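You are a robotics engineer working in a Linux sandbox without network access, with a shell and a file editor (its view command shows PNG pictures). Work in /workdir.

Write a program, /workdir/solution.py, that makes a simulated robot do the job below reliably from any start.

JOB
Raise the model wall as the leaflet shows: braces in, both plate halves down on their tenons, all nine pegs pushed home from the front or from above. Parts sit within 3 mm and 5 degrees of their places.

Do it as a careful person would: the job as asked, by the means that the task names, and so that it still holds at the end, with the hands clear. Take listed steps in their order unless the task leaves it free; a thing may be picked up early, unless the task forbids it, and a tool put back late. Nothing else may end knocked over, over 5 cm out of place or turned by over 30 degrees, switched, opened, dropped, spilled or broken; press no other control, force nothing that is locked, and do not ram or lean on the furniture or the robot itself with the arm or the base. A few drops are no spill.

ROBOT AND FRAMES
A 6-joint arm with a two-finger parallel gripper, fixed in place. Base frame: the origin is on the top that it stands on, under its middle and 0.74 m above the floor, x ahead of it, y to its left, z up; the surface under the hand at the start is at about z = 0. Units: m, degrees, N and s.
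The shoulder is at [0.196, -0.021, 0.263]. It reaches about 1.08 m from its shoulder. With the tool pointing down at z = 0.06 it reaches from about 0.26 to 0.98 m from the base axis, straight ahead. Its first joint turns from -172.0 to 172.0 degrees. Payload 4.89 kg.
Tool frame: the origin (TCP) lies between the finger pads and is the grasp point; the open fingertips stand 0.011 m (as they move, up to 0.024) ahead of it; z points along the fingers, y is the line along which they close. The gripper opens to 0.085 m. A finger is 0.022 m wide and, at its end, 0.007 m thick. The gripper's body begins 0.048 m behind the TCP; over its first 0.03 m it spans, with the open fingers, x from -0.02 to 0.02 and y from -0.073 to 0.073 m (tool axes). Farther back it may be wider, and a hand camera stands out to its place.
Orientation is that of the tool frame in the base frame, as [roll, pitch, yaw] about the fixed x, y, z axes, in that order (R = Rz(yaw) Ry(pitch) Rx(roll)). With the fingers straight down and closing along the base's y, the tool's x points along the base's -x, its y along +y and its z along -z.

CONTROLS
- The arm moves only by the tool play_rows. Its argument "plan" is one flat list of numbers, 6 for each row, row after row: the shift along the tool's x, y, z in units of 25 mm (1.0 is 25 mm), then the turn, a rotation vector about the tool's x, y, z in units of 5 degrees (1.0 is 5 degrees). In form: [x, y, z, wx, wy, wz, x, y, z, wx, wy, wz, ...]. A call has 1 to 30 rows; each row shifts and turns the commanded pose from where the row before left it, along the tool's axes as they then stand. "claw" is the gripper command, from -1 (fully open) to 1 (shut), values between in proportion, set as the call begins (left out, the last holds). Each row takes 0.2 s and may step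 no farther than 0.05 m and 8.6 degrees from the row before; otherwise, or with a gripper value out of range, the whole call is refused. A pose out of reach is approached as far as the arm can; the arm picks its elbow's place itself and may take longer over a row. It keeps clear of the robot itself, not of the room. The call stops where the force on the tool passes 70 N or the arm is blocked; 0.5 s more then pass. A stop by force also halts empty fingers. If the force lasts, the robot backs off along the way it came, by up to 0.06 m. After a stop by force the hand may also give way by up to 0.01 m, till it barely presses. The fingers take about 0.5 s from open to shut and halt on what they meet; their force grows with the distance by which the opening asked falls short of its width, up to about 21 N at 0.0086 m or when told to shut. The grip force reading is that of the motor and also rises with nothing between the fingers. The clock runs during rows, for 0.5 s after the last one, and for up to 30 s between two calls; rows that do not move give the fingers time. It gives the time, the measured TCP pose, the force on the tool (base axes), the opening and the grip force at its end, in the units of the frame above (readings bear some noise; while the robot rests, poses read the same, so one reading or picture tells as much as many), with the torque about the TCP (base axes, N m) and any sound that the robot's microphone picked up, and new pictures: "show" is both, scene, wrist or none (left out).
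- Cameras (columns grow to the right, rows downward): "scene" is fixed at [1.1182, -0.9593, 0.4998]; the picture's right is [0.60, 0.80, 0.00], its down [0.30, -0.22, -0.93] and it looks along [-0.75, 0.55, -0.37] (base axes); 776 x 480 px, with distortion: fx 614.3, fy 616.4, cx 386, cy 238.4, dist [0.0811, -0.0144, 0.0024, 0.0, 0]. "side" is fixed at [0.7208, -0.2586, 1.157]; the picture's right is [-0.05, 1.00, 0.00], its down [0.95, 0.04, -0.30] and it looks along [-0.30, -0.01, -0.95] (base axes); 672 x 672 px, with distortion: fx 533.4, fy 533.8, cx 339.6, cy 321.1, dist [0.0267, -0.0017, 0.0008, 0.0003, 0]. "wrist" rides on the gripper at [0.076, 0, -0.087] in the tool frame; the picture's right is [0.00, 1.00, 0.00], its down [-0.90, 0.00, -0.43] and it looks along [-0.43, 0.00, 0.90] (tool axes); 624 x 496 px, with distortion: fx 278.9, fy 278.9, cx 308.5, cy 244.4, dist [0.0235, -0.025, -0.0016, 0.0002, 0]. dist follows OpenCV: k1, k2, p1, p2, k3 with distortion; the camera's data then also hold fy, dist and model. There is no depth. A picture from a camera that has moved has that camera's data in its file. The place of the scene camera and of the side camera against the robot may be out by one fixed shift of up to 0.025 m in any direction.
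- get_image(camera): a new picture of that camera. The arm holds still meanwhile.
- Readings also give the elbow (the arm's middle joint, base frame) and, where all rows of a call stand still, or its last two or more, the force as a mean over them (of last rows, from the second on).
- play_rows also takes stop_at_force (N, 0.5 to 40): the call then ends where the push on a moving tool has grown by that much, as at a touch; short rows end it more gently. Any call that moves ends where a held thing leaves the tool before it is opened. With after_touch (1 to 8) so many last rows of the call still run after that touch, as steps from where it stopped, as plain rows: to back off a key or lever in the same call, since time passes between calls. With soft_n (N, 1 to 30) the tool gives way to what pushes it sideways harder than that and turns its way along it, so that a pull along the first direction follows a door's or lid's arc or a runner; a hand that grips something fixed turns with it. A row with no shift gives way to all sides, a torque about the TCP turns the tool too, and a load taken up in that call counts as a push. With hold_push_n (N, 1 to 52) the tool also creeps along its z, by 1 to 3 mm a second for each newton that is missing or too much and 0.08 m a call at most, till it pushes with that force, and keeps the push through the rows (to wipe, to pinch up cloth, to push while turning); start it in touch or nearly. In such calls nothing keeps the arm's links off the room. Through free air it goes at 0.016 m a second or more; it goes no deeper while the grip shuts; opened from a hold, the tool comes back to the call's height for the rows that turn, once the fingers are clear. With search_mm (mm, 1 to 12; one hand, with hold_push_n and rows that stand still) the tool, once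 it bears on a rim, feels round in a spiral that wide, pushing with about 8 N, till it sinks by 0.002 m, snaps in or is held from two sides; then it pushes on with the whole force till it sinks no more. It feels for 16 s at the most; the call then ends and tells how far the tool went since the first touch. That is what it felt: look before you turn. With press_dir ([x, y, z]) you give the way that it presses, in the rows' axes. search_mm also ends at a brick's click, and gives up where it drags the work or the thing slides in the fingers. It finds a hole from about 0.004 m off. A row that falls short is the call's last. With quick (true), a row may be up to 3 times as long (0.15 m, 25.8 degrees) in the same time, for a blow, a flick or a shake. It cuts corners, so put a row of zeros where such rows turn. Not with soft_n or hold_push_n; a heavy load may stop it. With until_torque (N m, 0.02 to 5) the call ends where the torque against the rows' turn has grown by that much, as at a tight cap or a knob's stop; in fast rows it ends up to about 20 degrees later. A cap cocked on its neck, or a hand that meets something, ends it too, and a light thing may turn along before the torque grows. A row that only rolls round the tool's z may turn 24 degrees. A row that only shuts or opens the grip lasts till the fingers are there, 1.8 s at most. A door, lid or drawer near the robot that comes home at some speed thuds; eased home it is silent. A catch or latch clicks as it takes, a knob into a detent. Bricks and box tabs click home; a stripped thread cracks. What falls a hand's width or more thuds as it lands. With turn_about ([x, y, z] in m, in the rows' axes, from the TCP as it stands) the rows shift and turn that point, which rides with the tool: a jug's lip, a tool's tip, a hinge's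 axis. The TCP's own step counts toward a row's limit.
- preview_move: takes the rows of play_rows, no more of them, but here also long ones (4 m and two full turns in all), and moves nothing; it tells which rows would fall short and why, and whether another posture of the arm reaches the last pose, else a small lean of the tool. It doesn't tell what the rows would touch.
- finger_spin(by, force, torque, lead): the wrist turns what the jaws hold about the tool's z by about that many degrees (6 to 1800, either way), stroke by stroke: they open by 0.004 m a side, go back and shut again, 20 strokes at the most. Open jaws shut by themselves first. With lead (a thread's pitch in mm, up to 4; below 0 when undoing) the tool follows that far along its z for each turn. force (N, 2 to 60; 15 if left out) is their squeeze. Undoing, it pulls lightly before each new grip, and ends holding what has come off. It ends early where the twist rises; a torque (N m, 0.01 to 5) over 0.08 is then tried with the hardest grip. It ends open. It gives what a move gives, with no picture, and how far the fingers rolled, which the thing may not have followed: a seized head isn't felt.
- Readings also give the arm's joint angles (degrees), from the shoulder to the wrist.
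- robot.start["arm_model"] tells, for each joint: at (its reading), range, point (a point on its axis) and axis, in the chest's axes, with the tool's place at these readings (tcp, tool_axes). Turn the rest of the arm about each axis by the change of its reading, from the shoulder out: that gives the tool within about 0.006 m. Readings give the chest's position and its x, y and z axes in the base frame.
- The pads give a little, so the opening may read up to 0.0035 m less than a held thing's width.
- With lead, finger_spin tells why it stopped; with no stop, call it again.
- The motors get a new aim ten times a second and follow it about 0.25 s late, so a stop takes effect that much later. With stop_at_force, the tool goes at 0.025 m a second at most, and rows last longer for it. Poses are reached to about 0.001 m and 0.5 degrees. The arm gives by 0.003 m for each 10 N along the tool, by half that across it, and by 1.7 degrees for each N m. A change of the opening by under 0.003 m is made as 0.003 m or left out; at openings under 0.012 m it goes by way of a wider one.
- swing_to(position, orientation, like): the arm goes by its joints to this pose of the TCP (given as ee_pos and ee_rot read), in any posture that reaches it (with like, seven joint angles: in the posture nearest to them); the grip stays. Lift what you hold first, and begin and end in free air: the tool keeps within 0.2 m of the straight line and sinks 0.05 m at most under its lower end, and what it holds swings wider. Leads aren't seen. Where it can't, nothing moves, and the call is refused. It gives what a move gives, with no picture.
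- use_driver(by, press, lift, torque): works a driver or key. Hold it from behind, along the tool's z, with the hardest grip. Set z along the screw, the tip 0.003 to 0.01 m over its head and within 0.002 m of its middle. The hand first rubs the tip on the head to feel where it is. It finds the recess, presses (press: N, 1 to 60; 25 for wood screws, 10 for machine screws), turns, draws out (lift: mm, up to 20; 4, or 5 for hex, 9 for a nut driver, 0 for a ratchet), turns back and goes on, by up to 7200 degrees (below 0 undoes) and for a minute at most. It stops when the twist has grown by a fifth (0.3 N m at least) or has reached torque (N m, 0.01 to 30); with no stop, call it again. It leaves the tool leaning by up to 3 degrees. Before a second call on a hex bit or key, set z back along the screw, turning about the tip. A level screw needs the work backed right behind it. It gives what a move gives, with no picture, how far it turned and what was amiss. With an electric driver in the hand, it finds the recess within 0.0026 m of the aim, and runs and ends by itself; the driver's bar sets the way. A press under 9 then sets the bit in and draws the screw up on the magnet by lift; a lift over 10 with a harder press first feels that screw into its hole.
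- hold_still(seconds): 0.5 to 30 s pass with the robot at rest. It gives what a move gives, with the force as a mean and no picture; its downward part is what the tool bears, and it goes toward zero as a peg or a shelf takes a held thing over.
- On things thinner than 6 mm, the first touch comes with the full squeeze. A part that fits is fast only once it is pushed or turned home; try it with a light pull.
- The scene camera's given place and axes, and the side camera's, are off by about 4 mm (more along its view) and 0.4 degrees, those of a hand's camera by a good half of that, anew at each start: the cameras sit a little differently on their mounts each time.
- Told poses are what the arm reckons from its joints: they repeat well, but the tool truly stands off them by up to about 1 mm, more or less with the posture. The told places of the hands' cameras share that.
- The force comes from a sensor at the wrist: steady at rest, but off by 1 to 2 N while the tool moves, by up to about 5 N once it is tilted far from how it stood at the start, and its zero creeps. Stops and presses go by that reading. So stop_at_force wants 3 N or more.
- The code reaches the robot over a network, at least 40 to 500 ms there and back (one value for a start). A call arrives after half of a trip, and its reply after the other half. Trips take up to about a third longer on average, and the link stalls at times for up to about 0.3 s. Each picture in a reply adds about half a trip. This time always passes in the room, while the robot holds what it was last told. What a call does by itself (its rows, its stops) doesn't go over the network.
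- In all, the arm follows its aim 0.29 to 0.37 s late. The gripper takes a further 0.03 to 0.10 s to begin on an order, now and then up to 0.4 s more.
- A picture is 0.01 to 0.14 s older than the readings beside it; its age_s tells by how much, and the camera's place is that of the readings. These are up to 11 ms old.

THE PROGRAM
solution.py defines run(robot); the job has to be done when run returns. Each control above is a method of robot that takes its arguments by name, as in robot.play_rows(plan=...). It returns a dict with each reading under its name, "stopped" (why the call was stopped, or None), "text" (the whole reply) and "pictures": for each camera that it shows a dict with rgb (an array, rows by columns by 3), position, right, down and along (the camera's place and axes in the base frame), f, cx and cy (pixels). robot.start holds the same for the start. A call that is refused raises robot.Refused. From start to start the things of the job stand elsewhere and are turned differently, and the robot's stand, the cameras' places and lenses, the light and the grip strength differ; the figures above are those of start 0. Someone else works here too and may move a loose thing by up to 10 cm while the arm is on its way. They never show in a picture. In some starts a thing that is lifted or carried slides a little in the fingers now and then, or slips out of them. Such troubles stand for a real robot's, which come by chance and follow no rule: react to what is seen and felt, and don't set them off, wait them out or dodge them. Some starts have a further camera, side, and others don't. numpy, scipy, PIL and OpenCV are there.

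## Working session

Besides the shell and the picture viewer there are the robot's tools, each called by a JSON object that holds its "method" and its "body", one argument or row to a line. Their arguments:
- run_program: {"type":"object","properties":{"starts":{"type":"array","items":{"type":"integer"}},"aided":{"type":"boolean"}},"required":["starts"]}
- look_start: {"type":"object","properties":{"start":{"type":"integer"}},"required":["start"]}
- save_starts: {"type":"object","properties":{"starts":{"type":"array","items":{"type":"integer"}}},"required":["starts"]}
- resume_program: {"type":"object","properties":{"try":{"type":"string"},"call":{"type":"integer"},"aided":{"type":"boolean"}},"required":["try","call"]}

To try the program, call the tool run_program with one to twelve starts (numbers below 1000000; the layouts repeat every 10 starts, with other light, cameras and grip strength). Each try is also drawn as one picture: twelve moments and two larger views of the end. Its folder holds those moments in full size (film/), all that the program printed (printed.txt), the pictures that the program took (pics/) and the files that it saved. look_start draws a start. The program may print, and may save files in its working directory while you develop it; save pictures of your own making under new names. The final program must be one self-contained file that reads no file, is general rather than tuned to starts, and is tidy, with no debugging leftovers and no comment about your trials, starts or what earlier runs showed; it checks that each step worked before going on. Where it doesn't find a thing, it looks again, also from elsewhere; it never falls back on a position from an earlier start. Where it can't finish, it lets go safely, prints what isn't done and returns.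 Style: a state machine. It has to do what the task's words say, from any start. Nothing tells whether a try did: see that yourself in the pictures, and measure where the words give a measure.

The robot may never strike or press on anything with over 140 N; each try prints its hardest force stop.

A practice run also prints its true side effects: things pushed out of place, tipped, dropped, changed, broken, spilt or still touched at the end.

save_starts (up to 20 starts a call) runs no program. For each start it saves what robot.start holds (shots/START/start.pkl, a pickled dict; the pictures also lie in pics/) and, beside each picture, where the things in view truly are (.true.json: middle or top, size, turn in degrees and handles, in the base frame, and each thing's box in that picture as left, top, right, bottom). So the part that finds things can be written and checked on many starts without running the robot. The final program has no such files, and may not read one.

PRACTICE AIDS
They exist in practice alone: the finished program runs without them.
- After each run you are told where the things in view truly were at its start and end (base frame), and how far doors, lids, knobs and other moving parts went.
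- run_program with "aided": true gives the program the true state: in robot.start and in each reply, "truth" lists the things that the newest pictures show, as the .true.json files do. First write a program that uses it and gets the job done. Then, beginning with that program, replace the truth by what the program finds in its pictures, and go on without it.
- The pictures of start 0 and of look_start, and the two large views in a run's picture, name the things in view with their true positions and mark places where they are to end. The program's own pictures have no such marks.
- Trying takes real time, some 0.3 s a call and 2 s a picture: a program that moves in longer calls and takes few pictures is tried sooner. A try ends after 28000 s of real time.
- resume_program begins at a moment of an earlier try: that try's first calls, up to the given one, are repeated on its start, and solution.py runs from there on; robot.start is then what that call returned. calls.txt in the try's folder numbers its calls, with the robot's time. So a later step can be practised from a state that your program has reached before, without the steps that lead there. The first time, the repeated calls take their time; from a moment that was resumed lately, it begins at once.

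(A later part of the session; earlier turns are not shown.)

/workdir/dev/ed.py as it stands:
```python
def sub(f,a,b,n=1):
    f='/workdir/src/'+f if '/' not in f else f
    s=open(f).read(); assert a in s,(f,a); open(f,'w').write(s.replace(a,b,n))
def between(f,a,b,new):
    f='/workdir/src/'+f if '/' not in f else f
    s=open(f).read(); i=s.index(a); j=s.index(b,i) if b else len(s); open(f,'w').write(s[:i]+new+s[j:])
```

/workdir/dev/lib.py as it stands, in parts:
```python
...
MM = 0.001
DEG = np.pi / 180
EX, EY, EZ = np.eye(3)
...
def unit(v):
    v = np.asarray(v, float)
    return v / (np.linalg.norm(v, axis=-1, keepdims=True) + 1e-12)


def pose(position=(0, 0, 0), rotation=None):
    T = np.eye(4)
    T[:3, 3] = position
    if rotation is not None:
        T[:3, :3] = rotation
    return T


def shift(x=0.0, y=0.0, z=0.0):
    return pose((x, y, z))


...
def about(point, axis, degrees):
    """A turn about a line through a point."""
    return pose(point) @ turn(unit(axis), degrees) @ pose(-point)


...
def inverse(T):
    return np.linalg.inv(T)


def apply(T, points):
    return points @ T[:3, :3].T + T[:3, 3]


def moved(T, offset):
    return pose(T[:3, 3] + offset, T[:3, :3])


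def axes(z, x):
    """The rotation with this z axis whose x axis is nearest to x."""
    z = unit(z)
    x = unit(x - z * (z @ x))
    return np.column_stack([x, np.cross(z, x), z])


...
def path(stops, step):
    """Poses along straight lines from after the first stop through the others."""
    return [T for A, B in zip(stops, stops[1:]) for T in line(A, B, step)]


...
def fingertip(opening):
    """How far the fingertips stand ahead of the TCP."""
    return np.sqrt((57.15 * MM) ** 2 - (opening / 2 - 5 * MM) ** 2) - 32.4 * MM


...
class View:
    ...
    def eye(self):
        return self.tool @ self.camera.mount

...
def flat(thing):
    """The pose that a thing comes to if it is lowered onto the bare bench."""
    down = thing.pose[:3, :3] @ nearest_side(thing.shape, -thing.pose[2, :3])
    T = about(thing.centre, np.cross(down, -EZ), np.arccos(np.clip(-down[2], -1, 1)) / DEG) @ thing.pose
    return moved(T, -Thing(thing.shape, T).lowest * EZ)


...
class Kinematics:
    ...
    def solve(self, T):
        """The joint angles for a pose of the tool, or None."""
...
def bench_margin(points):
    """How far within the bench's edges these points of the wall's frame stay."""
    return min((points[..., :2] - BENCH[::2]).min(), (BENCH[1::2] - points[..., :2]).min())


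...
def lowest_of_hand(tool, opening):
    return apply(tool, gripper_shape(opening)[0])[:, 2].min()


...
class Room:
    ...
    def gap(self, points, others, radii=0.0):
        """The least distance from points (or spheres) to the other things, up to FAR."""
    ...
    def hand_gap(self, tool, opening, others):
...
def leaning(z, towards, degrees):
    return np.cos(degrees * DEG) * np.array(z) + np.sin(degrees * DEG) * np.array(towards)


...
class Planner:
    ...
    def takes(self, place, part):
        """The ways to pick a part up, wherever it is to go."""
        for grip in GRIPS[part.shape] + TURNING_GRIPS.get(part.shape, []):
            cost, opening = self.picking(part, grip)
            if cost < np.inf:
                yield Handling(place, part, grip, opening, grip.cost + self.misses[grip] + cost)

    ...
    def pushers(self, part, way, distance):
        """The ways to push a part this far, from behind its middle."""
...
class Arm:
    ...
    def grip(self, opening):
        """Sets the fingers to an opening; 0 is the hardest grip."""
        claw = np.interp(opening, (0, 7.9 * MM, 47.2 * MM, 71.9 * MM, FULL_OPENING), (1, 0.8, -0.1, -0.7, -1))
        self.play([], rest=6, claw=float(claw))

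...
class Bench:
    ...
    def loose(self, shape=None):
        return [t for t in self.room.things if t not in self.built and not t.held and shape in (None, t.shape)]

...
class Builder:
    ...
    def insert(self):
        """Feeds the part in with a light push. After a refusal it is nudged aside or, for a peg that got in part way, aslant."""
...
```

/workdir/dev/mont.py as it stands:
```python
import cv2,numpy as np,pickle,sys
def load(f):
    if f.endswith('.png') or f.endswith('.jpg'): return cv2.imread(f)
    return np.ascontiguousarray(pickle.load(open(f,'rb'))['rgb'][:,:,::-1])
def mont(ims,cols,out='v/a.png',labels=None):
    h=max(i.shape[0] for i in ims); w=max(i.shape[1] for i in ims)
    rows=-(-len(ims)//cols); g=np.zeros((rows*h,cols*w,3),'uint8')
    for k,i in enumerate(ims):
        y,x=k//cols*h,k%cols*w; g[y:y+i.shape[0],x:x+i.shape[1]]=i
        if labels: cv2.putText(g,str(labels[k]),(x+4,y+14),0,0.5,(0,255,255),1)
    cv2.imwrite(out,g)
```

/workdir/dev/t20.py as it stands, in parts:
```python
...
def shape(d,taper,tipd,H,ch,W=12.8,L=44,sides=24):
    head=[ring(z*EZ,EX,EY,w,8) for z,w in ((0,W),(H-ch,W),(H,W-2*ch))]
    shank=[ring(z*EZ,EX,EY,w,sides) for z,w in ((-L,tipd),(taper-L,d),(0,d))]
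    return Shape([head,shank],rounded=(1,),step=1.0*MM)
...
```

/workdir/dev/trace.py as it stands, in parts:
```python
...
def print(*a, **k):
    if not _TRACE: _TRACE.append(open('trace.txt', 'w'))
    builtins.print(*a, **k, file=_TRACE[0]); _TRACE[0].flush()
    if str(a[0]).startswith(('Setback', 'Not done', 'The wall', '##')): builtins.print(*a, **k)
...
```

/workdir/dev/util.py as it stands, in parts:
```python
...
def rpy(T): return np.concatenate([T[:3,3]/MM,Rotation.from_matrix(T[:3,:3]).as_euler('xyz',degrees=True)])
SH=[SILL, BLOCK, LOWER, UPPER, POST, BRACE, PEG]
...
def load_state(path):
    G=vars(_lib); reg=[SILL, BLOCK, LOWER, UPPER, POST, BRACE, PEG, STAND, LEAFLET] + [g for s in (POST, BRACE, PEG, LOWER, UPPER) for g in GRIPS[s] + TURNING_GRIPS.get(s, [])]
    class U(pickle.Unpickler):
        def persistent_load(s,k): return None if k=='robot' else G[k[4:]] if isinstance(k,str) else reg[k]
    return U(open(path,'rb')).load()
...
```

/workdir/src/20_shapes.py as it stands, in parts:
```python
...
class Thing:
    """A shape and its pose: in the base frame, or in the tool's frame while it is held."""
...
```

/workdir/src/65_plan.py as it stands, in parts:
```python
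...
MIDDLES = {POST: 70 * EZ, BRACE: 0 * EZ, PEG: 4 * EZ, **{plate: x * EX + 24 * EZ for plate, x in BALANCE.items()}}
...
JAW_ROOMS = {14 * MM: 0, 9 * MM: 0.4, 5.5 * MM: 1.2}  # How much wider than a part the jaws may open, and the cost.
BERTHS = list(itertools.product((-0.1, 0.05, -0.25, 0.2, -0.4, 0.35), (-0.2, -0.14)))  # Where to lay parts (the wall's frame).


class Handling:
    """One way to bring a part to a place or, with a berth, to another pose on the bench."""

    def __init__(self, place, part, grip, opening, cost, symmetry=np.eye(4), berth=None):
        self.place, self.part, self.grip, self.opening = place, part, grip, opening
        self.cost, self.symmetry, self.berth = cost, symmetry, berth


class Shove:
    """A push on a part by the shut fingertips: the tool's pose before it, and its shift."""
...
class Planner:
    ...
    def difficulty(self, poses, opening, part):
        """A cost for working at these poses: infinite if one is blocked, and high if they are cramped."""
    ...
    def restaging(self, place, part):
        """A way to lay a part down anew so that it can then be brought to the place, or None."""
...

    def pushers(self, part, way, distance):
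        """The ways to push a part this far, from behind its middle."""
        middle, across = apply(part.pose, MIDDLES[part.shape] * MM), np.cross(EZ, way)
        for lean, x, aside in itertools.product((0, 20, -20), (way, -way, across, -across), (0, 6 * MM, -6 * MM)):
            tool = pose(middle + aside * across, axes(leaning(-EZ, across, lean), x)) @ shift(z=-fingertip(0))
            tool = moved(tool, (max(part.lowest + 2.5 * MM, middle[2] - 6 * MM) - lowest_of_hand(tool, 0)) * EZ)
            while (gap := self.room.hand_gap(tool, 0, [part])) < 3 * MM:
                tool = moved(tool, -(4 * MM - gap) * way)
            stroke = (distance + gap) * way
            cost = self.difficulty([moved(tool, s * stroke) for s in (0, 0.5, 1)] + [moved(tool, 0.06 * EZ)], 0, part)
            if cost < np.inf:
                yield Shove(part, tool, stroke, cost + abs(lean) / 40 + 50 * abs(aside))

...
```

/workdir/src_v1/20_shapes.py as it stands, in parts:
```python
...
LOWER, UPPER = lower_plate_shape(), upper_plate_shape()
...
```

```bash
cd /workdir && cat src/90_builder.py
```

```text
# ---------------------------------------------------------------- the job, as a state machine

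HOVER = 0.06
FEED_FORCE = {POST: 9, BRACE: 6, LOWER: 9, UPPER: 9, PEG: 11}
BIAS = {BRACE: 0.6 * EZ, UPPER: 0.7 * EX}  # A post's mortise rises as the post gives way; the laps must miss each other (mm).
PRESS_FORCES = (14, 28, 48)  # For the first, the second and each further press on a part.
SEATED = 1.8 * MM  # A part that lacks no more than this is home.
NUDGES = [(0, 0), (0, 0), (0, 1), (1, 0), (-1, 0), (0, -1), (1, 1), (-1, 1), (1, -1), (-1, -1), (0, 2), (2, 0), (-2, 0), (0, -2)]
MOST_FAILURES, MOST_SETBACKS, MOST_INSPECTIONS = 8, 40, 4


class Builder:
    """Each state is a method that does one step, checks it, and returns the next state."""

    def __init__(self, robot):
        self.bench = Bench(robot)
        self.arm, self.room = self.bench.arm, self.bench.room
        self.steps = leaflet()
        self.places = [place for step in self.steps for place in step]
        self.place, self.job, self.trouble = self.places[0], None, None
        self.spot = None  # Where a part was last known to be.
        self.origin = None  # The pose in which the held part lay.
        self.views, self.way_out = [], []
        self.misses, self.presses, self.refusals = collections.Counter(), collections.Counter(), collections.Counter()
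        self.setbacks = self.inspections = self.lost = 0
        self.chance = np.random.default_rng(0)
        self.inspected = False

    def run(self):
        state = self.survey
        while state:
            state = self.step(state)

    def step(self, state):
        try:
            return state()
        except Exception as trouble:  # Whatever it is, the hand still has to let go safely.
            print(f"Setback in {state.__name__}: {trouble}")
            self.trouble, self.setbacks = trouble, self.setbacks + 1
            self.place.failures += not isinstance(trouble, Slipped)
            if state == self.finish:
                return self.report
            return self.recover if self.setbacks < MOST_SETBACKS else self.finish

    @property
    def planner(self):
        return Planner(self.room, self.bench.wall, self.misses)

    @property
    def way(self):
        return self.bench.sill.pose[:3, :3] @ self.place.way

    def lacking(self, T):
        """How far a part at this pose is from being home, at its worst joint."""
        tips = apply(inverse(self.place.seat), self.place.tips)
        return ((apply(self.bench.seat(self.place), tips) - apply(T, tips)) @ self.way).max()

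    def stations(self):
        return self.place.stations(self.bench.seat(self.place) @ inverse(self.room.held.pose), self.bench.sill.pose)

    # ---- the usual round

    def survey(self):
        self.bench.survey(0.58 - 0.05 * (self.setbacks % 3))
        return self.search

    def choose(self):
        """Picks the next place of the leaflet's first unfinished step, and the part for it."""
        step = next((step for step in self.steps if not all(place.home for place in step)), [])
        todo = sorted((place for place in step if not place.home and place.failures < MOST_FAILURES), key=lambda place: place.failures // 3)
        if not todo:
            return self.finish if self.inspected or self.inspections >= MOST_INSPECTIONS else self.inspect
        self.place = place = next((place for place in todo if place.part), todo[0])
        self.job, self.spot, self.inspected = None, None, False
        if place.part and place.shape is not BRACE:
            return self.press
        self.job = self.planner.best(place, [place.part]) if place.part else self.plan([p for p in todo if not p.part])
        if not self.job:
            return self.shove
        self.place = self.job.place
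        return self.sight_tenons if place.shape in PLATES and self.job.berth is None else self.approach

    def plan(self, todo):
        planner, place = self.planner, todo[0]
        parts = list(filter(planner.uncovered, self.bench.loose(place.shape)))
        strays = [part for part in parts if part not in self.bench.stocked]
        jobs = [planner.first(todo, parts)] if place.shape is POST else []
        if place.shape is PEG and place.way[1] and strays:
            jobs = [planner.best(other, strays) for other in todo]
        job = min(filter(None, jobs), key=lambda job: job.cost + job.place.draw.any() + job.place.failures, default=None)
        return job or planner.best(place, parts) or next(filter(None, (planner.restaging(place, part) for part in strays)), None)

    def sight_tenons(self):
        """Measures from above the tenons that the plate will hide. A brace whose tenon would miss has to be set again."""
        bench, place = self.bench, self.place
        views = bench.wall_views(*[(place.tips.mean(0), 0.2, slant - EZ, -EY) for slant in (0.4 * EY, -0.1 * EY)])
        bench.fit_wall(views, place)
        bench.fit_hosts(views, place)
        for host in place.hosts:
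            bench.remember(host.part)
        for host, tip in zip(place.hosts, place.tips):
            if host.shape is BRACE and host.failures < 3:
                brace, post = (apply(bench.built[p.part] @ inverse(p.seat), tip) - tip for p in (host, host.hosts[0]))
                host.home = -brace @ host.way < 3.5 * MM and abs(brace[1] - post[1]) < 2.2 * MM
        return self.approach if all(host.home for host in place.hosts) else self.choose

    def approach(self):
        """Goes over the part and looks whether it still lies there."""
        bench, part, grip = self.bench, self.job.part, self.job.grip
        self.spot = part.centre
        self.arm.grip(self.job.opening)
        views = [bench.travel(part.pose @ grip.taking @ shift(z=-HOVER))]
        whole = bench.loose(BLOCK)[0] if part in bench.stocked else part
        gone = whole if not bench.still_there(whole, views) else part if whole is not part and bench.standing(part, views) < 0.4 else None
        if gone:
            self.job = None
            if part is self.place.part:
                raise Amiss(f"{self.place.name} isn't where it was left")
            bench.forget(gone)
            raise Trouble("the part has been moved")
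        return self.grasp

    def grasp(self):
        arm, job, part = self.arm, self.job, self.job.part
        goal = part.pose @ job.grip.taking
        stopped = arm.play(line(arm.aim, goal, 5 * MM), rest=1, stop_at_force=6)
        short = (inverse(arm.tool) @ goal)[:3, 3]
        if stopped and short[2] > 2 * MM:
            raise Trouble("the fingers met something")
        arm.grip(0)
        if abs(arm.opening - job.grip.width) > 3.5 * MM:
            raise Trouble("the fingers didn't close on the part")
        self.origin = part.pose @ inverse(job.symmetry)
        part.pose, part.held, self.room.held = shift(short[0], 0, short[2]) @ inverse(job.symmetry @ job.grip.pose), True, part
        self.bench.stocked = [peg for peg in self.bench.stocked if peg is not part]
        if part is not self.place.part:
            return self.lift
        self.place.part, self.origin, self.views = None, None, []
        self.place.failures += 1
        del self.bench.built[part]
        return self.back_out

    def lift(self):
        arm = self.arm
        self.way_out = [moved(arm.aim, HOVER * EZ)]
        if arm.play(line(arm.aim, self.way_out[0], 5 * MM), rest=1, stop_at_force=25):
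            raise Trouble("the part doesn't come free")
        self.bench.fit_load(arm.picture())
        return self.carry if self.job.berth is None else self.set_down

    def carry(self):
        """Brings the part to where its joint is in sight."""
        tool = self.bench.wall @ self.place.seat @ inverse(self.room.held.pose)
        self.way_out = []
        self.views = [self.bench.travel(self.place.stations(tool, self.bench.wall)[0])]
        self.bench.fit_load(self.views[0])
        self.bench.fit_joint(self.views, self.place)
        self.refusals.clear()
        return self.present

    def present(self):
        """Goes on towards the joint's mouth and measures again."""
        stops = [self.arm.aim] + self.stations()
        if self.room.clearance(stops[-1], self.arm.opening, self.room.held) < 0:
            raise Trouble("the part can't be set as it is held")
        self.way_out = stops[::-1]
        self.views.append(self.arm.look(path(stops, 6 * MM)))
        self.bench.fit_load(self.views[-1])
        self.bench.fit_joint(self.views, self.place)
        return self.insert

    def insert(self):
        """Feeds the part in with a light push. After a refusal it is nudged aside or, for a peg that got in part way, aslant."""
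        arm, place, part, wall = self.arm, self.place, self.room.held, self.bench.sill.pose
        across = np.delete(np.eye(3), np.abs(place.way).argmax(), 0) @ wall[:3, :3].T
        aside, aslant = (np.array(NUDGES[self.refusals[inside]]) @ across for inside in (False, True))
        seat = moved(self.bench.seat(place), (1.2 * aside + wall[:3, :3] @ BIAS.get(place.shape, np.zeros(3))) * MM)
        lean = np.cross(self.way, 3.5 * wall[:3, :3] @ place.draw + 2.5 * aslant)
        mouth = place.mouth(seat @ inverse(part.pose), wall)

        def course(ahead):
            """The slant is given up once the peg's tip is through the tenon."""
            share = np.clip((34 * MM - ahead) / (10 * MM), 0, 1)
            return about(seat[:3, 3], lean, share * min(np.linalg.norm(lean), 5.5)) @ moved(mouth, ahead * self.way)

        self.way_out = [mouth] + self.stations()[::-1]
        arm.settle(course(0), apply(part.pose @ inverse(place.seat), place.tips), self.way)
        drift = arm.aim @ inverse(course(0))
        arm.feed(self.way, self.lacking(part.at(arm.tool)) + 6 * MM, FEED_FORCE[place.shape], lambda ahead: drift @ course(ahead))
        self.bench.fit_load(arm.picture())
        lacking = self.lacking(part.at(arm.tool))
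        if lacking < (8 * MM + 1.5 * MM * self.refusals[True] if place.shape is PEG else 3 * MM):
            return self.release
        self.refusals[place.shape is PEG and lacking < 30 * MM] += 1
        if max(self.refusals.values()) == len(NUDGES):
            raise Trouble(f"{place.name} doesn't go in")
        return self.back_out

    def back_out(self):
        """Draws the part out of its joint, for another go."""
        arm = self.arm
        out = moved(arm.aim, -(self.place.travel + self.place.CLEAR - self.lacking(self.room.held.at(arm.aim))) * self.way)
        self.views[1:] = [arm.look(path([arm.aim, out, self.stations()[-1]], 4 * MM))]
        self.bench.fit_load(self.views[-1])
        self.bench.fit_joint(self.views, self.place)
        return self.insert

    def release(self):
        arm, part = self.arm, self.room.held
        beyond = 0 if part.shape is PEG else max(-self.lacking(part.at(arm.tool)), 0)
        arm.play([moved(arm.tool, -beyond * self.way)], rest=1)
        self.enter(part)
        self.views = [self.withdraw(part)]
        return self.check

    def enter(self, part):
        """Counts the held part to the wall."""
        place = self.place
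        part.pose, part.held, self.room.held = part.at(self.arm.tool), False, None
        place.part, self.bench.built[part] = part, place.seat
        if place.shape is PEG:
            spun = axes(place.seat[:3, 2], self.bench.sill.pose[:3, :3].T @ part.pose[:3, 0])
            self.bench.built[part] = pose(place.seat[:3, 3], spun)

    def withdraw(self, part=None):
        """Opens as wide as there is room for, backs off and takes a picture."""
        arm = self.arm
        others = [thing for thing in self.room.things if thing is not part]
        roomy = [room for room in JAW_ROOMS if self.room.hand_gap(arm.tool, arm.opening + room, others) > 1 * MM]
        arm.grip(arm.opening + max(roomy, default=min(JAW_ROOMS)))
        return arm.look(line(arm.aim, arm.aim @ shift(z=-0.05), 0.01))

    def gauge(self, views, guesses):
        """Measures how deep the place's part sits, starting from what it may lack; false if it doesn't show."""
        place, part, bench = self.place, self.place.part, self.bench
        bench.fit_joint(views, place)
        fits = []
        for lacking in guesses:
            part.pose = moved(bench.seat(place) @ inverse(place.seat) @ bench.built[part], -lacking * self.way)
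            fits.append((bench.fit_seated(place, views, 2.5), part.pose))
        support, part.pose = max(fits, key=lambda fit: fit[0])
        place.home = support > 0.5 and self.lacking(part.pose) < SEATED + 0.5 * MM * place.failures * (place.shape is BRACE)
        if place.home and place.shape is BRACE:
            bench.remember(part)
        return support > 0.5

    def check(self):
        """Sees whether the part just set is there, and home."""
        place = self.place
        views = self.bench.place_views(place) if place.shape in PLATES else self.views
        if not self.gauge(views, [max(self.lacking(place.part.pose), 0)]):
            raise Amiss(f"{place.name} doesn't show where it belongs")
        self.misses.clear()
        self.spot = None
        return self.choose

    def press(self):
        """Pushes a part home with the shut fingertips, harder each time."""
        arm, place, part = self.arm, self.place, self.place.part
        lacking = max(self.lacking(part.pose), 0)
        top = {PEG: (0, 0, PEG_HEAD), POST: (0, 0, POST_HEIGHT + 21)}.get(place.shape) or (BALANCE[place.shape], 0, PLATE_HEIGHT)
        square = pose(apply(part.pose, np.array(top) * MM), axes(self.way, self.bench.sill.pose[:3, 0]))
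        tools = [square @ turn(EZ, roll) @ turn(EY, lean) @ shift(z=-fingertip(0)) for lean in (0, 15, -15) for roll in range(0, 360, 30)]
        costs = [self.planner.difficulty([moved(tool, lacking * self.way), moved(tool, -0.04 * self.way)], 0, part)
                 + apart(tool, arm.tool)[1] / 200 + 40 * (1 - tool[:3, 2] @ self.way) for tool in tools]
        if min(costs) == np.inf:
            raise Trouble(f"{place.name} can't be reached")
        tool, force = tools[np.argmin(costs)], PRESS_FORCES[min(self.presses[place], len(PRESS_FORCES) - 1)]
        place.failures += self.presses[place] >= len(PRESS_FORCES)
        self.presses[place] += 1
        arm.grip(0)
        self.bench.travel(moved(tool, -0.01 * self.way))
        arm.feed(self.way, 0.01 + lacking + 0.02, force)
        part.pose = moved(part.pose, np.clip((arm.tool[:3, 3] - tool[:3, 3]) @ self.way, 0, lacking) * self.way)
        self.views = [arm.look(line(arm.aim, moved(tool, -0.03 * self.way), 0.006))]
        return self.check

    def inspect(self):
        """Looks from the side at each part that no later part locks in, and forgets those that are gone."""
        self.inspections += self.trouble is None
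        for place in self.places[::-1]:
            if place.part and not any(place in other.hosts and other.part for other in self.places):
                self.place = place
                if not any(self.shows(aside) for aside in (0, 0.5, -0.5)):
                    self.spot = apply(self.bench.wall @ place.seat, place.shape.centre)
                    self.bench.forget(place.part)
                    place.part, place.home = None, False
        self.inspected = True
        return self.search

    def shows(self, aside):
        try:
            return self.gauge(self.bench.place_views(self.place, aside), np.arange(0, 0.75 * self.place.travel, 8 * MM))
        except Amiss:
            return False

    # ---- when something has gone wrong

    def recover(self):
        """Gets the hand clear, then goes on with whatever is in doubt."""
        arm, part = self.arm, self.room.held
        if self.bench.wall is None:
            return self.survey
        if self.job:
            self.misses[self.job.grip] += 0.4 if isinstance(self.trouble, Slipped) else 2
        if part and not isinstance(self.trouble, Slipped) and arm.opening > self.job.grip.width / 2:
            way_out, self.way_out = self.way_out, []
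            arm.play(path([arm.aim] + way_out, 5 * MM), rest=1, stop_at_force=20)
            self.job.berth = None
            return self.set_down
        doubtful = isinstance(self.trouble, Amiss)
        if part:
            self.spot = apply(arm.tool, part.centre)
            if np.linalg.norm(self.spot - apply(self.bench.wall @ self.place.seat, part.shape.centre)) < self.place.travel + 10 * MM:
                self.enter(part)
                doubtful = True
            else:
                self.bench.forget(part)
        if self.room.clearance(arm.tool, arm.opening) < 0.01:
            self.withdraw()
        return self.inspect if doubtful else self.search

    def set_down(self):
        """Lays the held part on the bench, to be found and taken anew."""
        arm, part = self.arm, self.room.held
        self.way_out = []
        berths = itertools.chain([self.job.berth, self.origin], self.planner.berths(part))
        goals = (moved(berth @ inverse(part.pose), HOVER * EZ) for berth in berths if berth is not None)
        route = next(filter(None, map(self.bench.route, itertools.islice(goals, 12))), None)
        if route is None:
            raise Trouble("there is nowhere to lay the part")
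        arm.move(route)
        arm.feed(-EZ, HOVER, 4)
        self.spot = apply(arm.tool, part.centre)
        self.bench.forget(part)
        self.withdraw()
        return self.inspect if isinstance(self.trouble, Amiss) else self.search

    def shove(self):
        """Pushes a part that can't be taken as it lies into the open. If that can't be done either, it is looked for anew."""
        arm, bench, place = self.arm, self.bench, self.place
        strays = [part for part in bench.loose(place.shape) if part not in bench.stocked]
        shove = next(filter(None, (self.planner.shoving(place, part, self.chance) for part in strays)), None)
        if shove is None:
            for part in strays:
                self.spot = part.centre
                bench.forget(part)
            raise Trouble(f"no part for {place.name} can be taken")
        place.failures += 1
        self.spot = shove.part.centre
        arm.grip(0)
        bench.travel(moved(shove.tool, HOVER * EZ))
        if not arm.play(line(arm.aim, shove.tool, 5 * MM), rest=1, stop_at_force=6):
            arm.play(line(arm.aim, moved(shove.tool, shove.stroke), 5 * MM), rest=1, stop_at_force=15)
            self.spot = self.spot + arm.tool[:3, 3] - shove.tool[:3, 3]
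        behind = moved(arm.aim, -3 * MM * unit(shove.stroke))
        bench.forget(shove.part)
        arm.move(path([arm.aim, behind, moved(behind, HOVER * EZ)], 0.01))
        return self.search

    def search(self):
        """Looks for what is missing; all over the bench only once for each loss, unless no work can go on without it."""
        bench = self.bench
        self.trouble = None
        thorough = len(bench.missing()) > self.lost or not bench.loose(self.place.shape)
        bench.search(self.spot, self.chance.uniform(0, 360) if thorough else None)
        self.spot, self.lost = None, len(bench.missing())
        return self.choose

    # ---- the end

    def finish(self):
        """Lets go of anything held and takes the hand clear."""
        if self.room.held:
            self.set_down()
        if self.bench.wall is not None:
            self.bench.wall_views(((0, -0.05, 0.1), 0.42, -EZ, -EY))
        return self.report

    def report(self):
        undone = [place.name for place in self.places if not place.home]
        print("Not done: " + ", ".join(undone) if undone else "The wall is raised and pegged.")
        return None


def run(robot):
    Builder(robot).run()
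```

```bash
cd /workdir && cat dev/util.py dev/hooks.py dev/trace.py dev/mk.sh dev/showfit.py dev/ed.py build.sh; ls runs | tail -12; ls runs/030_start42 | head -40
```

```text
import sys,time,pickle,json,glob,os; sys.path.insert(0,'/workdir/dev')
from lib import *
from mont import mont
np.set_printoptions(precision=3,suppress=True,linewidth=200)
def from_truth(t):
    c=np.array(t['centre'],float); y=t['yaw']; n=t['name']
    if n=='model post': return Thing(POST,pose(c)@turn(EZ,y)@turn(EY,90)@shift(0,0,-.0695))
    if n=='knee brace': return Thing(BRACE,pose(c)@turn(EZ,y)@shift(0,.005,0))
    if n.startswith('lower'): return Thing(LOWER,pose((c[0],c[1],0))@turn(EZ,y)@shift(.0985,0,0))
    if n.startswith('upper'): return Thing(UPPER,pose((c[0],c[1],0))@turn(EZ,y)@shift(-.1085,0,0))
    return Thing(PEG,pose((c[0],c[1],.05))@turn(EZ,y))
def overlay(view,things,scale=2,crop=None,farthest=2):
    im=np.ascontiguousarray(view.image[:,:,::-1].astype(np.uint8))
    x0,y0,x1,y1=crop or (0,0,im.shape[1],im.shape[0])
    im=cv2.resize(im[y0:y1,x0:x1],None,fx=scale,fy=scale,interpolation=cv2.INTER_CUBIC)
    for t in things:
        e=Edges(t,view,things,farthest)
        if e.count:
            for p in view.project(apply(t.at(view.tool),e.point)):
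                q=((p-(x0,y0)+0.5)*scale-0.5)
                cv2.circle(im,(int(round(q[0]*8)),int(round(q[1]*8))),5,(255,0,255) if t.held else (0,255,0),-1,cv2.LINE_AA,3)
    return im
def load_views(run,numbers=None,calibrated=True):
    files=sorted(glob.glob(f'/workdir/runs/{run}/view*.pkl'))
    if numbers is not None: files=[f'/workdir/runs/{run}/view{k:03d}.pkl' for k in numbers]
    ds=[pickle.load(open(f,'rb')) for f in files]
    cam=HandCamera(ds[-1]['mount'])
    return [View(d['picture'],cam,d['tool'] if 'tool' in d else camera_pose(d['picture'])@inverse(d['told']),d['opening']) for d in ds]
def six(T): return np.concatenate([T[:3,3]/MM,rotvec(T)/DEG])
def rpy(T): return np.concatenate([T[:3,3]/MM,Rotation.from_matrix(T[:3,:3]).as_euler('xyz',degrees=True)])
SH=[SILL, BLOCK, LOWER, UPPER, POST, BRACE, PEG]
def why(room,tool,opening,ignore=(),load=None):
    K=room.kinematics; q=K.solve(tool)
    if q is None: return 'no ik'
    others=[t for t in room.things+room.fixtures if not t.held and t not in ignore]; m=np.vstack(room.links(q)[1:])
    names={SILL:'sill',BLOCK:'block',LOWER:'lower',UPPER:'upper',POST:'post',BRACE:'brace',PEG:'peg',STAND:'stand',LEAFLET:'leaflet'}
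    r=[(room.gap(m[:,:3],[o],m[:,3]),'arm-'+names[o.shape]) for o in others]+[(room.hand_gap(tool,opening,[o]),'hand-'+names[o.shape]) for o in others]
    if load: r+=[(room.load_gap(tool,load,[o]),'load-'+names[o.shape]) for o in others]
    r+=[(room.own_room(room.links(q),apply(tool,gripper_shape(opening)[0][::6])),'self')]
    r.sort(); return np.round(q/DEG).astype(int).tolist(),round(room.clearance(tool,opening,load,ignore)*1e3,1),[(round(a*1e3,1),b) for a,b in r[:2]]
import lib as _lib
def load_state(path):
    G=vars(_lib); reg=[SILL, BLOCK, LOWER, UPPER, POST, BRACE, PEG, STAND, LEAFLET] + [g for s in (POST, BRACE, PEG, LOWER, UPPER) for g in GRIPS[s] + TURNING_GRIPS.get(s, [])]
    class U(pickle.Unpickler):
        def persistent_load(s,k): return None if k=='robot' else G[k[4:]] if isinstance(k,str) else reg[k]
    return U(open(path,'rb')).load()
def residuals(thing,view,things,farthest=.35,least=4):
    e=Edges(thing,view,things,farthest)
    if not e.count: return
    pts,grad,miss,clear=e.match(3)
    T=thing.at(view.tool); g=grad@T[:3,:3]
    key=[tuple(np.round(np.concatenate([p-t*(p@t),t])*[1e3,1e3,1e3,1,1,1],1)) for p,t in zip(e.point,[thing.shape.tangent[np.flatnonzero((thing.shape.point==p).all(1))[0]] for p in e.point])]
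    for k in sorted(set(key)):
        m=np.array([x==k for x in key])&(clear>.2)
        if m.sum()>=least:
            gm=g[m].mean(0); d=np.median(miss[m])
            print('  at',np.round(e.point[m].mean(0)*1e3,1),'t',np.array(k[3:]),'n',m.sum(),'rim' if e.rim[m][0] else 'crease' if e.crease[m][0] else 'sil','px %.2f sd %.2f'%(d,miss[m].std()),'mm',np.round(gm/(gm@gm)*d*1e3,2))

# ---- dev hooks
import pickle, time
np.set_printoptions(precision=2, suppress=True, linewidth=200)
LOG = []
_View_init = View.__init__
def _vi(self, picture, camera, tool, opening):
    _View_init(self, picture, camera, tool, opening)
    self.number = len(LOG); LOG.append(1)
    pickle.dump(dict(picture=picture, tool=tool, mount=camera.mount, opening=opening), open('view%03d.pkl' % self.number, 'wb'))
View.__init__ = _vi
def six(T):
    return np.concatenate([T[:3, 3] / MM, rotvec(T) / DEG])
import io
CALLS = [0]
VERBOSE = True
class Counting:
    def __init__(s, r): s.r = r; s.start = r.start; s.Refused = r.Refused
    def __getattr__(s, n):
        f = getattr(s.r, n)
        def g(**k):
            CALLS[0] += 1
            r = f(**k)
            if isinstance(r, dict) and (r.get('stopped') or 'out of reach' in r.get('text', '')) and VERBOSE: print('   !', CALLS[0], r['text'][:400].replace('\n', ' | '))
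            if n == 'preview_move' and r.get('would fall short') and VERBOSE: print('   ? preview', CALLS[0], r['text'][:300].replace('\n', ' | '))
            return r
        return g
def _registry():
    return [SILL, BLOCK, LOWER, UPPER, POST, BRACE, PEG, STAND, LEAFLET] + [g for s in (POST, BRACE, PEG, LOWER, UPPER) for g in GRIPS[s] + TURNING_GRIPS.get(s, [])]
def checkpoint(obj):
    reg = {id(o): k for k, o in enumerate(_registry())}
    G = globals()
    class P(pickle.Pickler):
        def persistent_id(s, o):
            if isinstance(o, Counting): return 'robot'
            if isinstance(o, type) and G.get(o.__name__) is o and o.__module__ == Thing.__module__: return 'cls:' + o.__name__
            return reg.get(id(o))
    P(open('state%04d.pkl' % CALLS[0], 'wb')).dump(obj)
def restore(path, robot):
    reg = _registry()
    G = globals()
    class U(pickle.Unpickler):
        def persistent_load(s, k): return robot if k == 'robot' else G[k[4:]] if isinstance(k, str) else reg[k]
    CALLS[0] = int(path[-8:-4])
    return U(open(path, 'rb')).load()
def save_fit(name, views, things):
    reg = _registry()
    pickle.dump(([v.number for v in views], [(reg.index(t.shape), t.pose, t.held) for t in things]), open('fit%03d_%s.pkl' % (views[-1].number, name), 'wb'))
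def gx(g): return '%s s%.2f n%d' % ((g.x / np.repeat([MM, DEG], 3)).round(1), g.support, g.samples)

# ---- dev trace of the Builder: goes to trace.txt; only setbacks are printed
import builtins, traceback
RESUME = None
_TRACE = []
def print(*a, **k):
    if not _TRACE: _TRACE.append(open('trace.txt', 'w'))
    builtins.print(*a, **k, file=_TRACE[0]); _TRACE[0].flush()
    if str(a[0]).startswith(('Setback', 'Not done', 'The wall', '##')): builtins.print(*a, **k)
NAMES = {SILL: 'sill', BLOCK: 'block', LOWER: 'lower', UPPER: 'upper', POST: 'post', BRACE: 'brace', PEG: 'peg'}
def r1(x): return np.round(x, 1) + 0.0
BUILDER = []
def inwall(T):
    b = BUILDER[0].bench
    T = inverse(b.wall if b.wall is not None else b.sill.pose if b.sill else np.eye(4)) @ T
    return np.round(np.concatenate([T[:3, 3] / MM, Rotation.from_matrix(T[:3, :3]).as_euler('xyz', degrees=True)])).astype(int)
_fit = Bench.fit
def _tfit(self, things, views, frame, spread, *a, **k):
    g = _fit(self, things, views, frame, spread, *a, **k)
    what = 'wall' if things[0].shape is SILL else NAMES[things[0].shape] + (' held' if things[0].held else '')
    rel = ''
    if len(things) == 1 and things[0] in self.built and what != 'wall':
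        rel = str(r1(six(inverse(self.sill.pose @ pose(self.built[things[0]][:3, 3])) @ things[0].pose @ pose(rotation=self.built[things[0]][:3, :3].T))))
    print('    fit', what, 'v%s' % [v.number for v in views], gx(g), rel)
    save_fit('x', views, self.room.things)
    return g
Bench.fit = _tfit
_find = Finder.find
def _tfind(self, shape, *a, **k):
    fit, log = self.fit, {}
    def logged(*a, **k):
        s, t = fit(*a, **k); log[t] = s; return s, t
    self.fit = logged; t0 = time.time()
    r = _find(self, shape, *a, **k); del self.fit
    print('    find', NAMES[shape], 'v%s' % [v.number for v in self.views], ['%s s%.2f' % (inwall(t.pose), log[t]) for t in r], 'others', r1(100 * np.array(sorted((s for t, s in log.items() if t not in r), reverse=True)[:4])), '%.0fs' % (time.time() - t0))
    save_fit('f', self.views, self.known + r)
    return r
Finder.find = _tfind
_feed = Arm.feed
def _tfeed(self, way, distance, force, *a, **k):
    R = BUILDER[0].bench.wall[:3, :3]; p0, f0 = self.tool[:3, 3], self.force; rows = []
    play = self.play
    def logged(*a, **k):
        s = play(*a, **k); rows.append(((self.tool[:3, 3] - p0) @ way / MM, R.T @ (self.force - f0), s)); return s
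    self.play = logged
    try: r = _feed(self, way, distance, force, *a, **k)
    finally:
        del self.play
        last = np.zeros(3); out = []
        for n, (d, f, s) in enumerate(rows):
            if np.linalg.norm(f - last) > 1.5 or s or n == len(rows) - 1: out.append('%.1f:%d,%d,%d%s' % (d, *np.round(f), ' ' + s if s else '')); last = f
        print('    feed %.1f |' % (distance / MM), ' '.join(out))
    return r
Arm.feed = _tfeed
_lacking = Builder.lacking
def _tlack(self, T):
    r = _lacking(self, T); self.last_lack = r; return r
Builder.lacking = _tlack
_step = Builder.step
def _tstep(self, state):
    if state.__name__ in ('choose', 'search'): checkpoint(self)
    t0 = time.time(); self.last_lack = None; before = self.setbacks; t = self.arm.reply['t']; p0 = self.arm.tool
    print('%s [%s] call %d t %.0f' % (state.__name__, self.place.name if self.place else '', CALLS[0], t))
    r = _step(self, state)
    if self.setbacks > before:
        e = self.trouble
        if not isinstance(e, Trouble): print('## ' + ''.join(traceback.format_exception(e))[-600:])
        print('##   [%s] call %d, %.0f s and %.0f mm into the state, tool %s' % (self.place.name, CALLS[0], self.arm.reply['t'] - t, apart(p0, self.arm.tool)[0] / MM, inwall(self.arm.tool)[:3]))
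        self.trouble = type(e)(str(e)) if isinstance(e, Trouble) else Trouble(str(e))
    if self.last_lack is not None: print('    lacking %.1f' % (self.last_lack / MM))
    if state.__name__ == 'choose' and self.job: print('    job', self.job.place.name, inwall(self.job.part.pose), 'cost %.1f' % self.job.cost, 'berth %s' % inwall(self.job.berth) if self.job.berth is not None else '', '%.0fs' % (time.time() - t0))
    if state.__name__ == 'grasp': print('    width %.1f' % (self.arm.opening / MM))
    return r
Builder.step = _tstep
def run(robot):
    t0 = time.time()
    robot = Counting(robot)
    b = restore(RESUME, robot) if RESUME else Builder(robot)
    BUILDER[:] = [b]
    state = b.choose if RESUME else b.survey
    while state: state = b.step(state)
    checkpoint(b)
    print('## %d calls, %.0f s real, %.0f s cpu, %.0f s robot' % (CALLS[0], time.time() - t0, time.process_time(), b.arm.reply['t']))
#!/bin/bash
# dev/mk.sh [state.pkl] [extra.py]: traced build
cd /workdir; ./build.sh dev/hooks.py dev/trace.py $2
[ -n "$1" ] && echo "RESUME = '/workdir/$1'" >> solution.py
python3 -c "import solution"
from util import *
def load_fit(run,f):
    nums,things=pickle.load(open(f,'rb'))
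    vs=load_views(run,nums)
    return vs,[Thing(SH[k],T,h) for k,T,h in things]
if __name__=='__main__':
    run=sys.argv[1]; ims=[]
    for pat in sys.argv[2:]:
        for f in sorted(glob.glob(f'/workdir/runs/{run}/fit{pat}*.pkl')):
            vs,things=load_fit(run,f)
            ims+=[overlay(v,things,1.3,farthest=.4) for v in vs]
    while len(ims)%2: ims.append(ims[0]*0)
    cv2.imwrite('/workdir/v/a.png',np.vstack([np.hstack(ims[i:i+2]) for i in range(0,len(ims),2)]))
def sub(f,a,b,n=1):
    f='/workdir/src/'+f if '/' not in f else f
    s=open(f).read(); assert a in s,(f,a); open(f,'w').write(s.replace(a,b,n))
def between(f,a,b,new):
    f='/workdir/src/'+f if '/' not in f else f
    s=open(f).read(); i=s.index(a); j=s.index(b,i) if b else len(s); open(f,'w').write(s[:i]+new+s[j:])
#!/bin/bash
# usage: build.sh [extra dev files]
cd /workdir; cat src/[0-9]*.py "$@" > solution.py; cat src/[0-9]*.py > dev/lib.py; python3 -m py_compile solution.py
024_start24
025_start24
026_start24
027_start24
028_start30
028_start34
029_start0
030_start41
030_start42
030_start43
030_start45
030_start48
calls.txt
film
film.png
fit000_f.pkl
fit009_f.pkl
fit009_x.pkl
fit010_x.pkl
fit011_x.pkl
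fit012_x.pkl
fit013_x.pkl
fit014_x.pkl
fit015_x.pkl
fit016_x.pkl
fit017_x.pkl
fit018_x.pkl
fit019_x.pkl
fit020_x.pkl
fit021_x.pkl
fit022_x.pkl
fit023_x.pkl
fit024_x.pkl
fit025_x.pkl
fit026_x.pkl
fit027_x.pkl
fit028_x.pkl
fit029_x.pkl
fit030_x.pkl
fit031_x.pkl
fit032_x.pkl
fit033_x.pkl
fit034_x.pkl
fit035_x.pkl
fit036_x.pkl
fit037_x.pkl
fit038_x.pkl
fit039_x.pkl
fit040_x.pkl
fit041_x.pkl
fit042_x.pkl
fit043_x.pkl
```

```bash
cd /workdir && export OMP_NUM_THREADS=1 OPENBLAS_NUM_THREADS=1 && ./build.sh && ls runs/030_start42/state*; cat > dev/t40.py <<'EOF'
from util import *
b=load_state('runs/030_start42/state0241.pkl')
pl=b.planner; bench=b.bench
for t in bench.room.things:
    print(SH.index(t.shape), rpy(inverse(bench.wall)@t.pose).round(0), (apply(inverse(bench.wall),t.centre)*1e3).round(0))
part=bench.loose(LOWER)[0]; place=b.places[7]; print(place.name)
lying=part.pose; others=[t for t in pl.room.things+pl.room.fixtures if t is not part]
length = unit(lying[:3, part.shape.half.argmax()] * (1, 1, 0) + 1e-6 * EX)
def room_at(offset):
    points = apply(moved(lying, offset), part.shape.outline)
    return pl.room.gap(points, others), bench_margin(apply(inverse(pl.wall), points))
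print(room_at(0.0))
for angle in range(0,360,30):
    way=leaning(length, np.cross(EZ, length), angle)
    out=[]
    for d in (0.01,0.03,0.05,0.08,0.12):
        r=room_at(d*way)
        part.pose=moved(flat(Thing(part.shape,lying)),d*way)
        n=len(list(pl.takes(place,part))); part.pose=lying
        out.append('%.0f/%.0f/%d'%(r[0]*1e3,r[1]*1e3,n))
    print(angle,(bench.wall[:3,:3].T@way).round(2),out,len(list(pl.pushers(part,way,0.04))))
EOF
python3 dev/t40.py
```

```text
runs/030_start42/state0021.pkl
runs/030_start42/state0053.pkl
runs/030_start42/state0081.pkl
runs/030_start42/state0109.pkl
runs/030_start42/state0138.pkl
runs/030_start42/state0167.pkl
runs/030_start42/state0194.pkl
runs/030_start42/state0221.pkl
runs/030_start42/state0235.pkl
runs/030_start42/state0241.pkl
runs/030_start42/state0243.pkl
0 [ 1. -0.  0.  0. -0.  0.] [11. -0. 22.]
1 [408.   5.  -0.  -0.  -0. 178.] [408.   5.  25.]
4 [-215.   -0.   44.   -0.   -0.   -0.] [-215.   -0.  113.]
4 [ 1. -0. 44.  0. -0.  0.] [  1.  -0. 114.]
4 [236.  -0.  45.   0.  -0.   0.] [236.  -0. 114.]
5 [ 51.  -1. 157. -90. -44.  -0.] [ 48.  -1. 161.]
5 [ 184.   -0.  158.  -89.  -44. -180.] [187.  -0. 161.]
5 [-163.   -1.  157.  -90.  -43.   -1.] [-166.   -1.  161.]
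5 [ -51.   -1.  157.  -90.  -44. -180.] [-48.  -1. 161.]
3 [-439.  -74.   -0.    1.   -0.  114.] [-483.   25.   25.]
6 [408.   5.  50.  -0.  -0. 178.] [408.   5.  37.]
6 [447. -36.  49.  -0.  -0. 178.] [447. -36.  36.]
6 [448.   4.  50.  -0.  -0. 178.] [448.   4.  36.]
6 [407. -35.  50.  -0.  -0. 178.] [407. -35.  36.]
6 [370.  46.  50.  -0.  -0. 178.] [370.  46.  37.]
6 [368.   6.  50.  -0.  -0. 178.] [368.   6.  37.]
6 [410.  45.  50.  -0.  -0. 178.] [410.  45.  37.]
6 [367. -34.  50.  -0.  -0. 178.] [367. -34.  37.]
6 [450.  44.  50.  -0.  -0. 178.] [450.  44.  36.]
2 [-352. -114.   22.   90.    0.  -75.] [-401.  -26.   22.]
the lower plate half
(np.float64(0.00013386725144472894), np.float64(0.13098215645109462))
0 [ 0.26 -0.96 -0.  ] ['-1/121/0', '-5/102/0', '-4/83/0', '-4/54/0', '-3/15/4'] 0
30 [ 0.71 -0.7  -0.  ] ['4/124/0', '11/110/4', '20/96/4', '35/75/6', '40/47/6'] 0
60 [ 0.97 -0.25 -0.  ] ['3/128/2', '8/123/4', '13/118/4', '20/111/4', '0/101/0'] 0
90 [ 0.96  0.26 -0.  ] ['1/134/4', '-4/139/4', '-7/144/4', '-12/152/4', '-19/144/2'] 0
120 [ 0.7   0.71 -0.  ] ['-3/138/4', '-12/152/4', '-22/141/4', '-34/119/2', '-41/91/2'] 0
150 [0.25 0.97 0.  ] ['-5/139/0', '-16/144/4', '-30/128/2', '-41/99/2', '-41/60/2'] 0
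180 [-0.26  0.96  0.  ] ['-5/133/0', '-16/128/0', '-30/123/0', '-41/99/2', '-41/60/2'] 21
210 [-0.71  0.7   0.  ] ['-3/129/0', '-9/115/0', '-9/101/0', '-9/79/0', '-11/51/0'] 24
240 [-0.97  0.25  0.  ] ['-8/126/0', '-9/107/0', '-8/88/0', '-13/59/2', '-15/20/0'] 24
270 [-0.96 -0.26  0.  ] ['-9/126/0', '-9/107/0', '-18/88/0', '-4/59/0', '-4/20/0'] 18
300 [-0.7  -0.71  0.  ] ['-9/124/0', '-9/110/0', '-15/95/0', '-4/74/0', '-11/46/0'] 8
330 [-0.25 -0.97 -0.  ] ['-6/121/0', '-9/102/0', '-4/83/0', '-19/54/0', '-4/15/0'] 0
```

View /workdir/runs/030_start42/film.png

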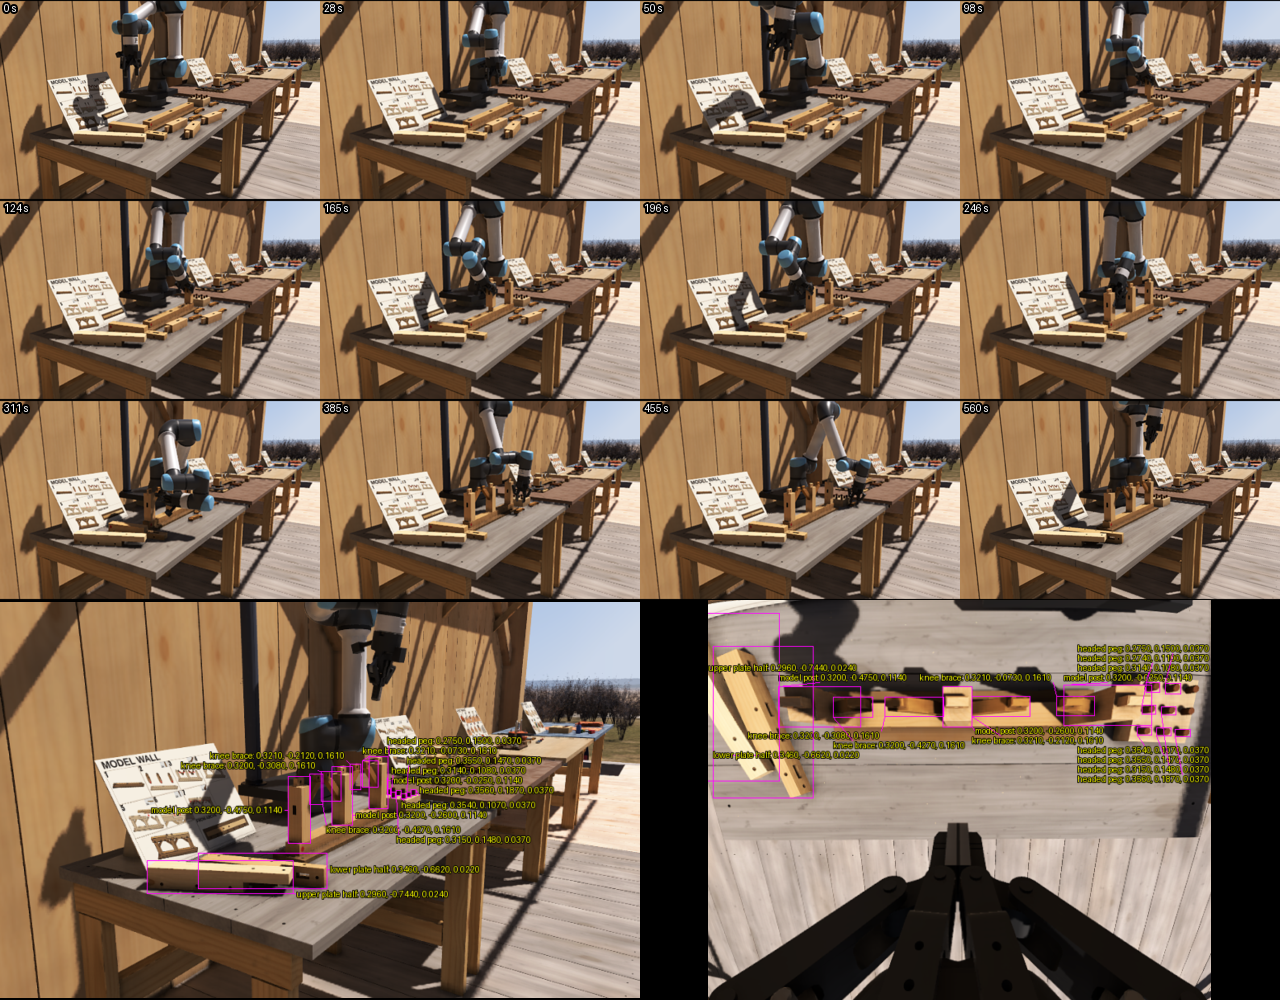

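```bash
cd /workdir && export OMP_NUM_THREADS=1 OPENBLAS_NUM_THREADS=1 && cat > /tmp/e.py <<'EOF'
import sys; sys.path.insert(0,'/workdir/dev')
from ed import *
between('65_plan.py','    def pushers(self',None,'''    def pushers(self, part, contact, way, distance):
        """The ways to push a part this far, from behind a point in it."""
        across = np.cross(EZ, way)
        for lean, x in itertools.product((0, 20, -20), (way, -way, across, -across)):
            tool = pose(contact, axes(leaning(-EZ, across, lean), x)) @ shift(z=-fingertip(0))
            tool = moved(tool, (max(part.lowest + 2.5 * MM, contact[2] - 6 * MM) - lowest_of_hand(tool, 0)) * EZ)
            while (gap := self.room.hand_gap(tool, 0, [part])) < 3 * MM:
                tool = moved(tool, -(4 * MM - gap) * way)
            stroke = (distance + gap) * way
            cost = self.difficulty([moved(tool, s * stroke) for s in (0, 0.5, 1)] + [moved(tool, 0.06 * EZ)], 0, part)
            if cost < np.inf:
                yield Shove(part, tool, stroke, cost + abs(lean) / 40)

    def freeing(self, place, part, contact, way):
        """How far a part has to be pushed at this point till it can be picked up, or None."""
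        lying, others = part.pose, [thing for thing in self.room.things + self.room.fixtures if thing is not part]

        def room(motion):
            points = apply(motion @ lying, part.shape.outline)
            return np.array([self.room.gap(points, others), bench_margin(apply(inverse(self.wall), points))])

        least, freed = np.minimum(room(np.eye(4)), (0, 0.03)) - 4 * MM, []
        for count, motion in enumerate(slides(part, contact, SHOVE_STEP * way), 1):
            if count > 18 or len(freed) == 3 or (room(motion) < least).any():
                break
            part.pose = motion @ flat(part)
            if count > 2 and self.room.gap(apply(part.pose, part.shape.outline), others) > -4 * MM and any(self.takes(place, part)):
                freed.append(count * SHOVE_STEP)
            part.pose = lying
        return max(freed, default=None)

    def shoving(self, place, part, rng):
        """A push after which a part could be picked up, or None. Chance varies it, as parts go astray when pushed."""
        length = unit(part.pose[:3, part.shape.half.argmax()] * (1, 1, 0) + 1e-6 * EX)
        options = []
        for angle, along in [(0, 0), (180, 0), *itertools.product((90, -90, 65, -65, 115, -115), (0, 0.4, -0.4, 0.8, -0.8))]:
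            way = leaning(length, np.cross(EZ, length), angle)
            contact = middle(part) + along * part.shape.half.max() * length
            distance = any(self.pushers(part, contact, way, 0.02)) and self.freeing(place, part, contact, way)
            for shove in self.pushers(part, contact, way, distance) if distance else ():
                options.append((shove.cost + 10 * distance + abs(along) + 0.5 * (angle % 90 > 0) + rng.uniform(), shove))
        return min(options, key=lambda option: option[0], default=(0, None))[1]
''')
sub('65_plan.py','''class Handling:''','''def middle(part):
    return apply(part.pose, MIDDLES[part.shape] * MM)


def slides(part, contact, step):
    """How far a part has moved on the bench after each step of a fingertip that sticks to it."""
    motion, drag = np.eye(4), 0.55 * part.shape.radius
    while True:
        pivot = apply(motion, middle(part))
        lever = np.cross(EZ, apply(motion, contact) - pivot) / drag
        slide = np.linalg.solve(np.eye(3) + np.outer(lever, lever), step)
        motion = pose(slide) @ about(pivot, EZ, lever @ slide / drag / DEG) @ motion
        yield motion


class Handling:''')
sub('65_plan.py','''  # Where to lay parts (the wall's frame).
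''','''  # Where to lay parts (the wall's frame).
SHOVE_STEP = 0.01
''')
EOF
python3 /tmp/e.py && ./build.sh && cat > dev/t40.py <<'EOF'
from util import *
b=load_state('runs/030_start42/state0241.pkl')
pl=b.planner; bench=b.bench
part=bench.loose(LOWER)[0]; place=b.places[7]
W=inverse(bench.wall)
for seed in range(2):
    t0=time.time(); s=pl.shoving(place,part,np.random.default_rng(seed)); print(time.time()-t0)
    print(s and (rpy(W@s.tool).round(0),(W[:3,:3]@s.stroke*1e3).round(0),s.cost))
contact=s.tool[:3,3]+0.03*unit(s.stroke)
m=list(itertools.islice(slides(part,contact,0.01*unit(s.stroke)),int(np.linalg.norm(s.stroke)/0.01)))[-1]
part.pose=m@part.pose; print(rpy(W@part.pose))
t0=time.time(); j=pl.restaging(place,part); print(time.time()-t0)
print(j and (rpy(W@j.berth).round(0), rpy(W@j.berth@j.grip.pose).round(0), j.cost))
EOF
python3 dev/t40.py
```

```text
1.1686697006225586
(array([-392., -125.,   40.,  180.,    0.,  -75.]), array([52., 14., -0.]), np.float64(0.5354392721293291))
1.1467952728271484
(array([-392., -125.,   40.,  180.,    0.,  -75.]), array([52., 14., -0.]), np.float64(0.5354392721293291))
[-305.625  -97.563   21.514   89.847    0.243  -59.019]
0.5259888172149658
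(array([-198., -213.,   12.,   32.,   -0., -180.]), array([ -79., -218.,   44.,  122.,   -0., -180.]), np.float64(0.9561643514878466))
```

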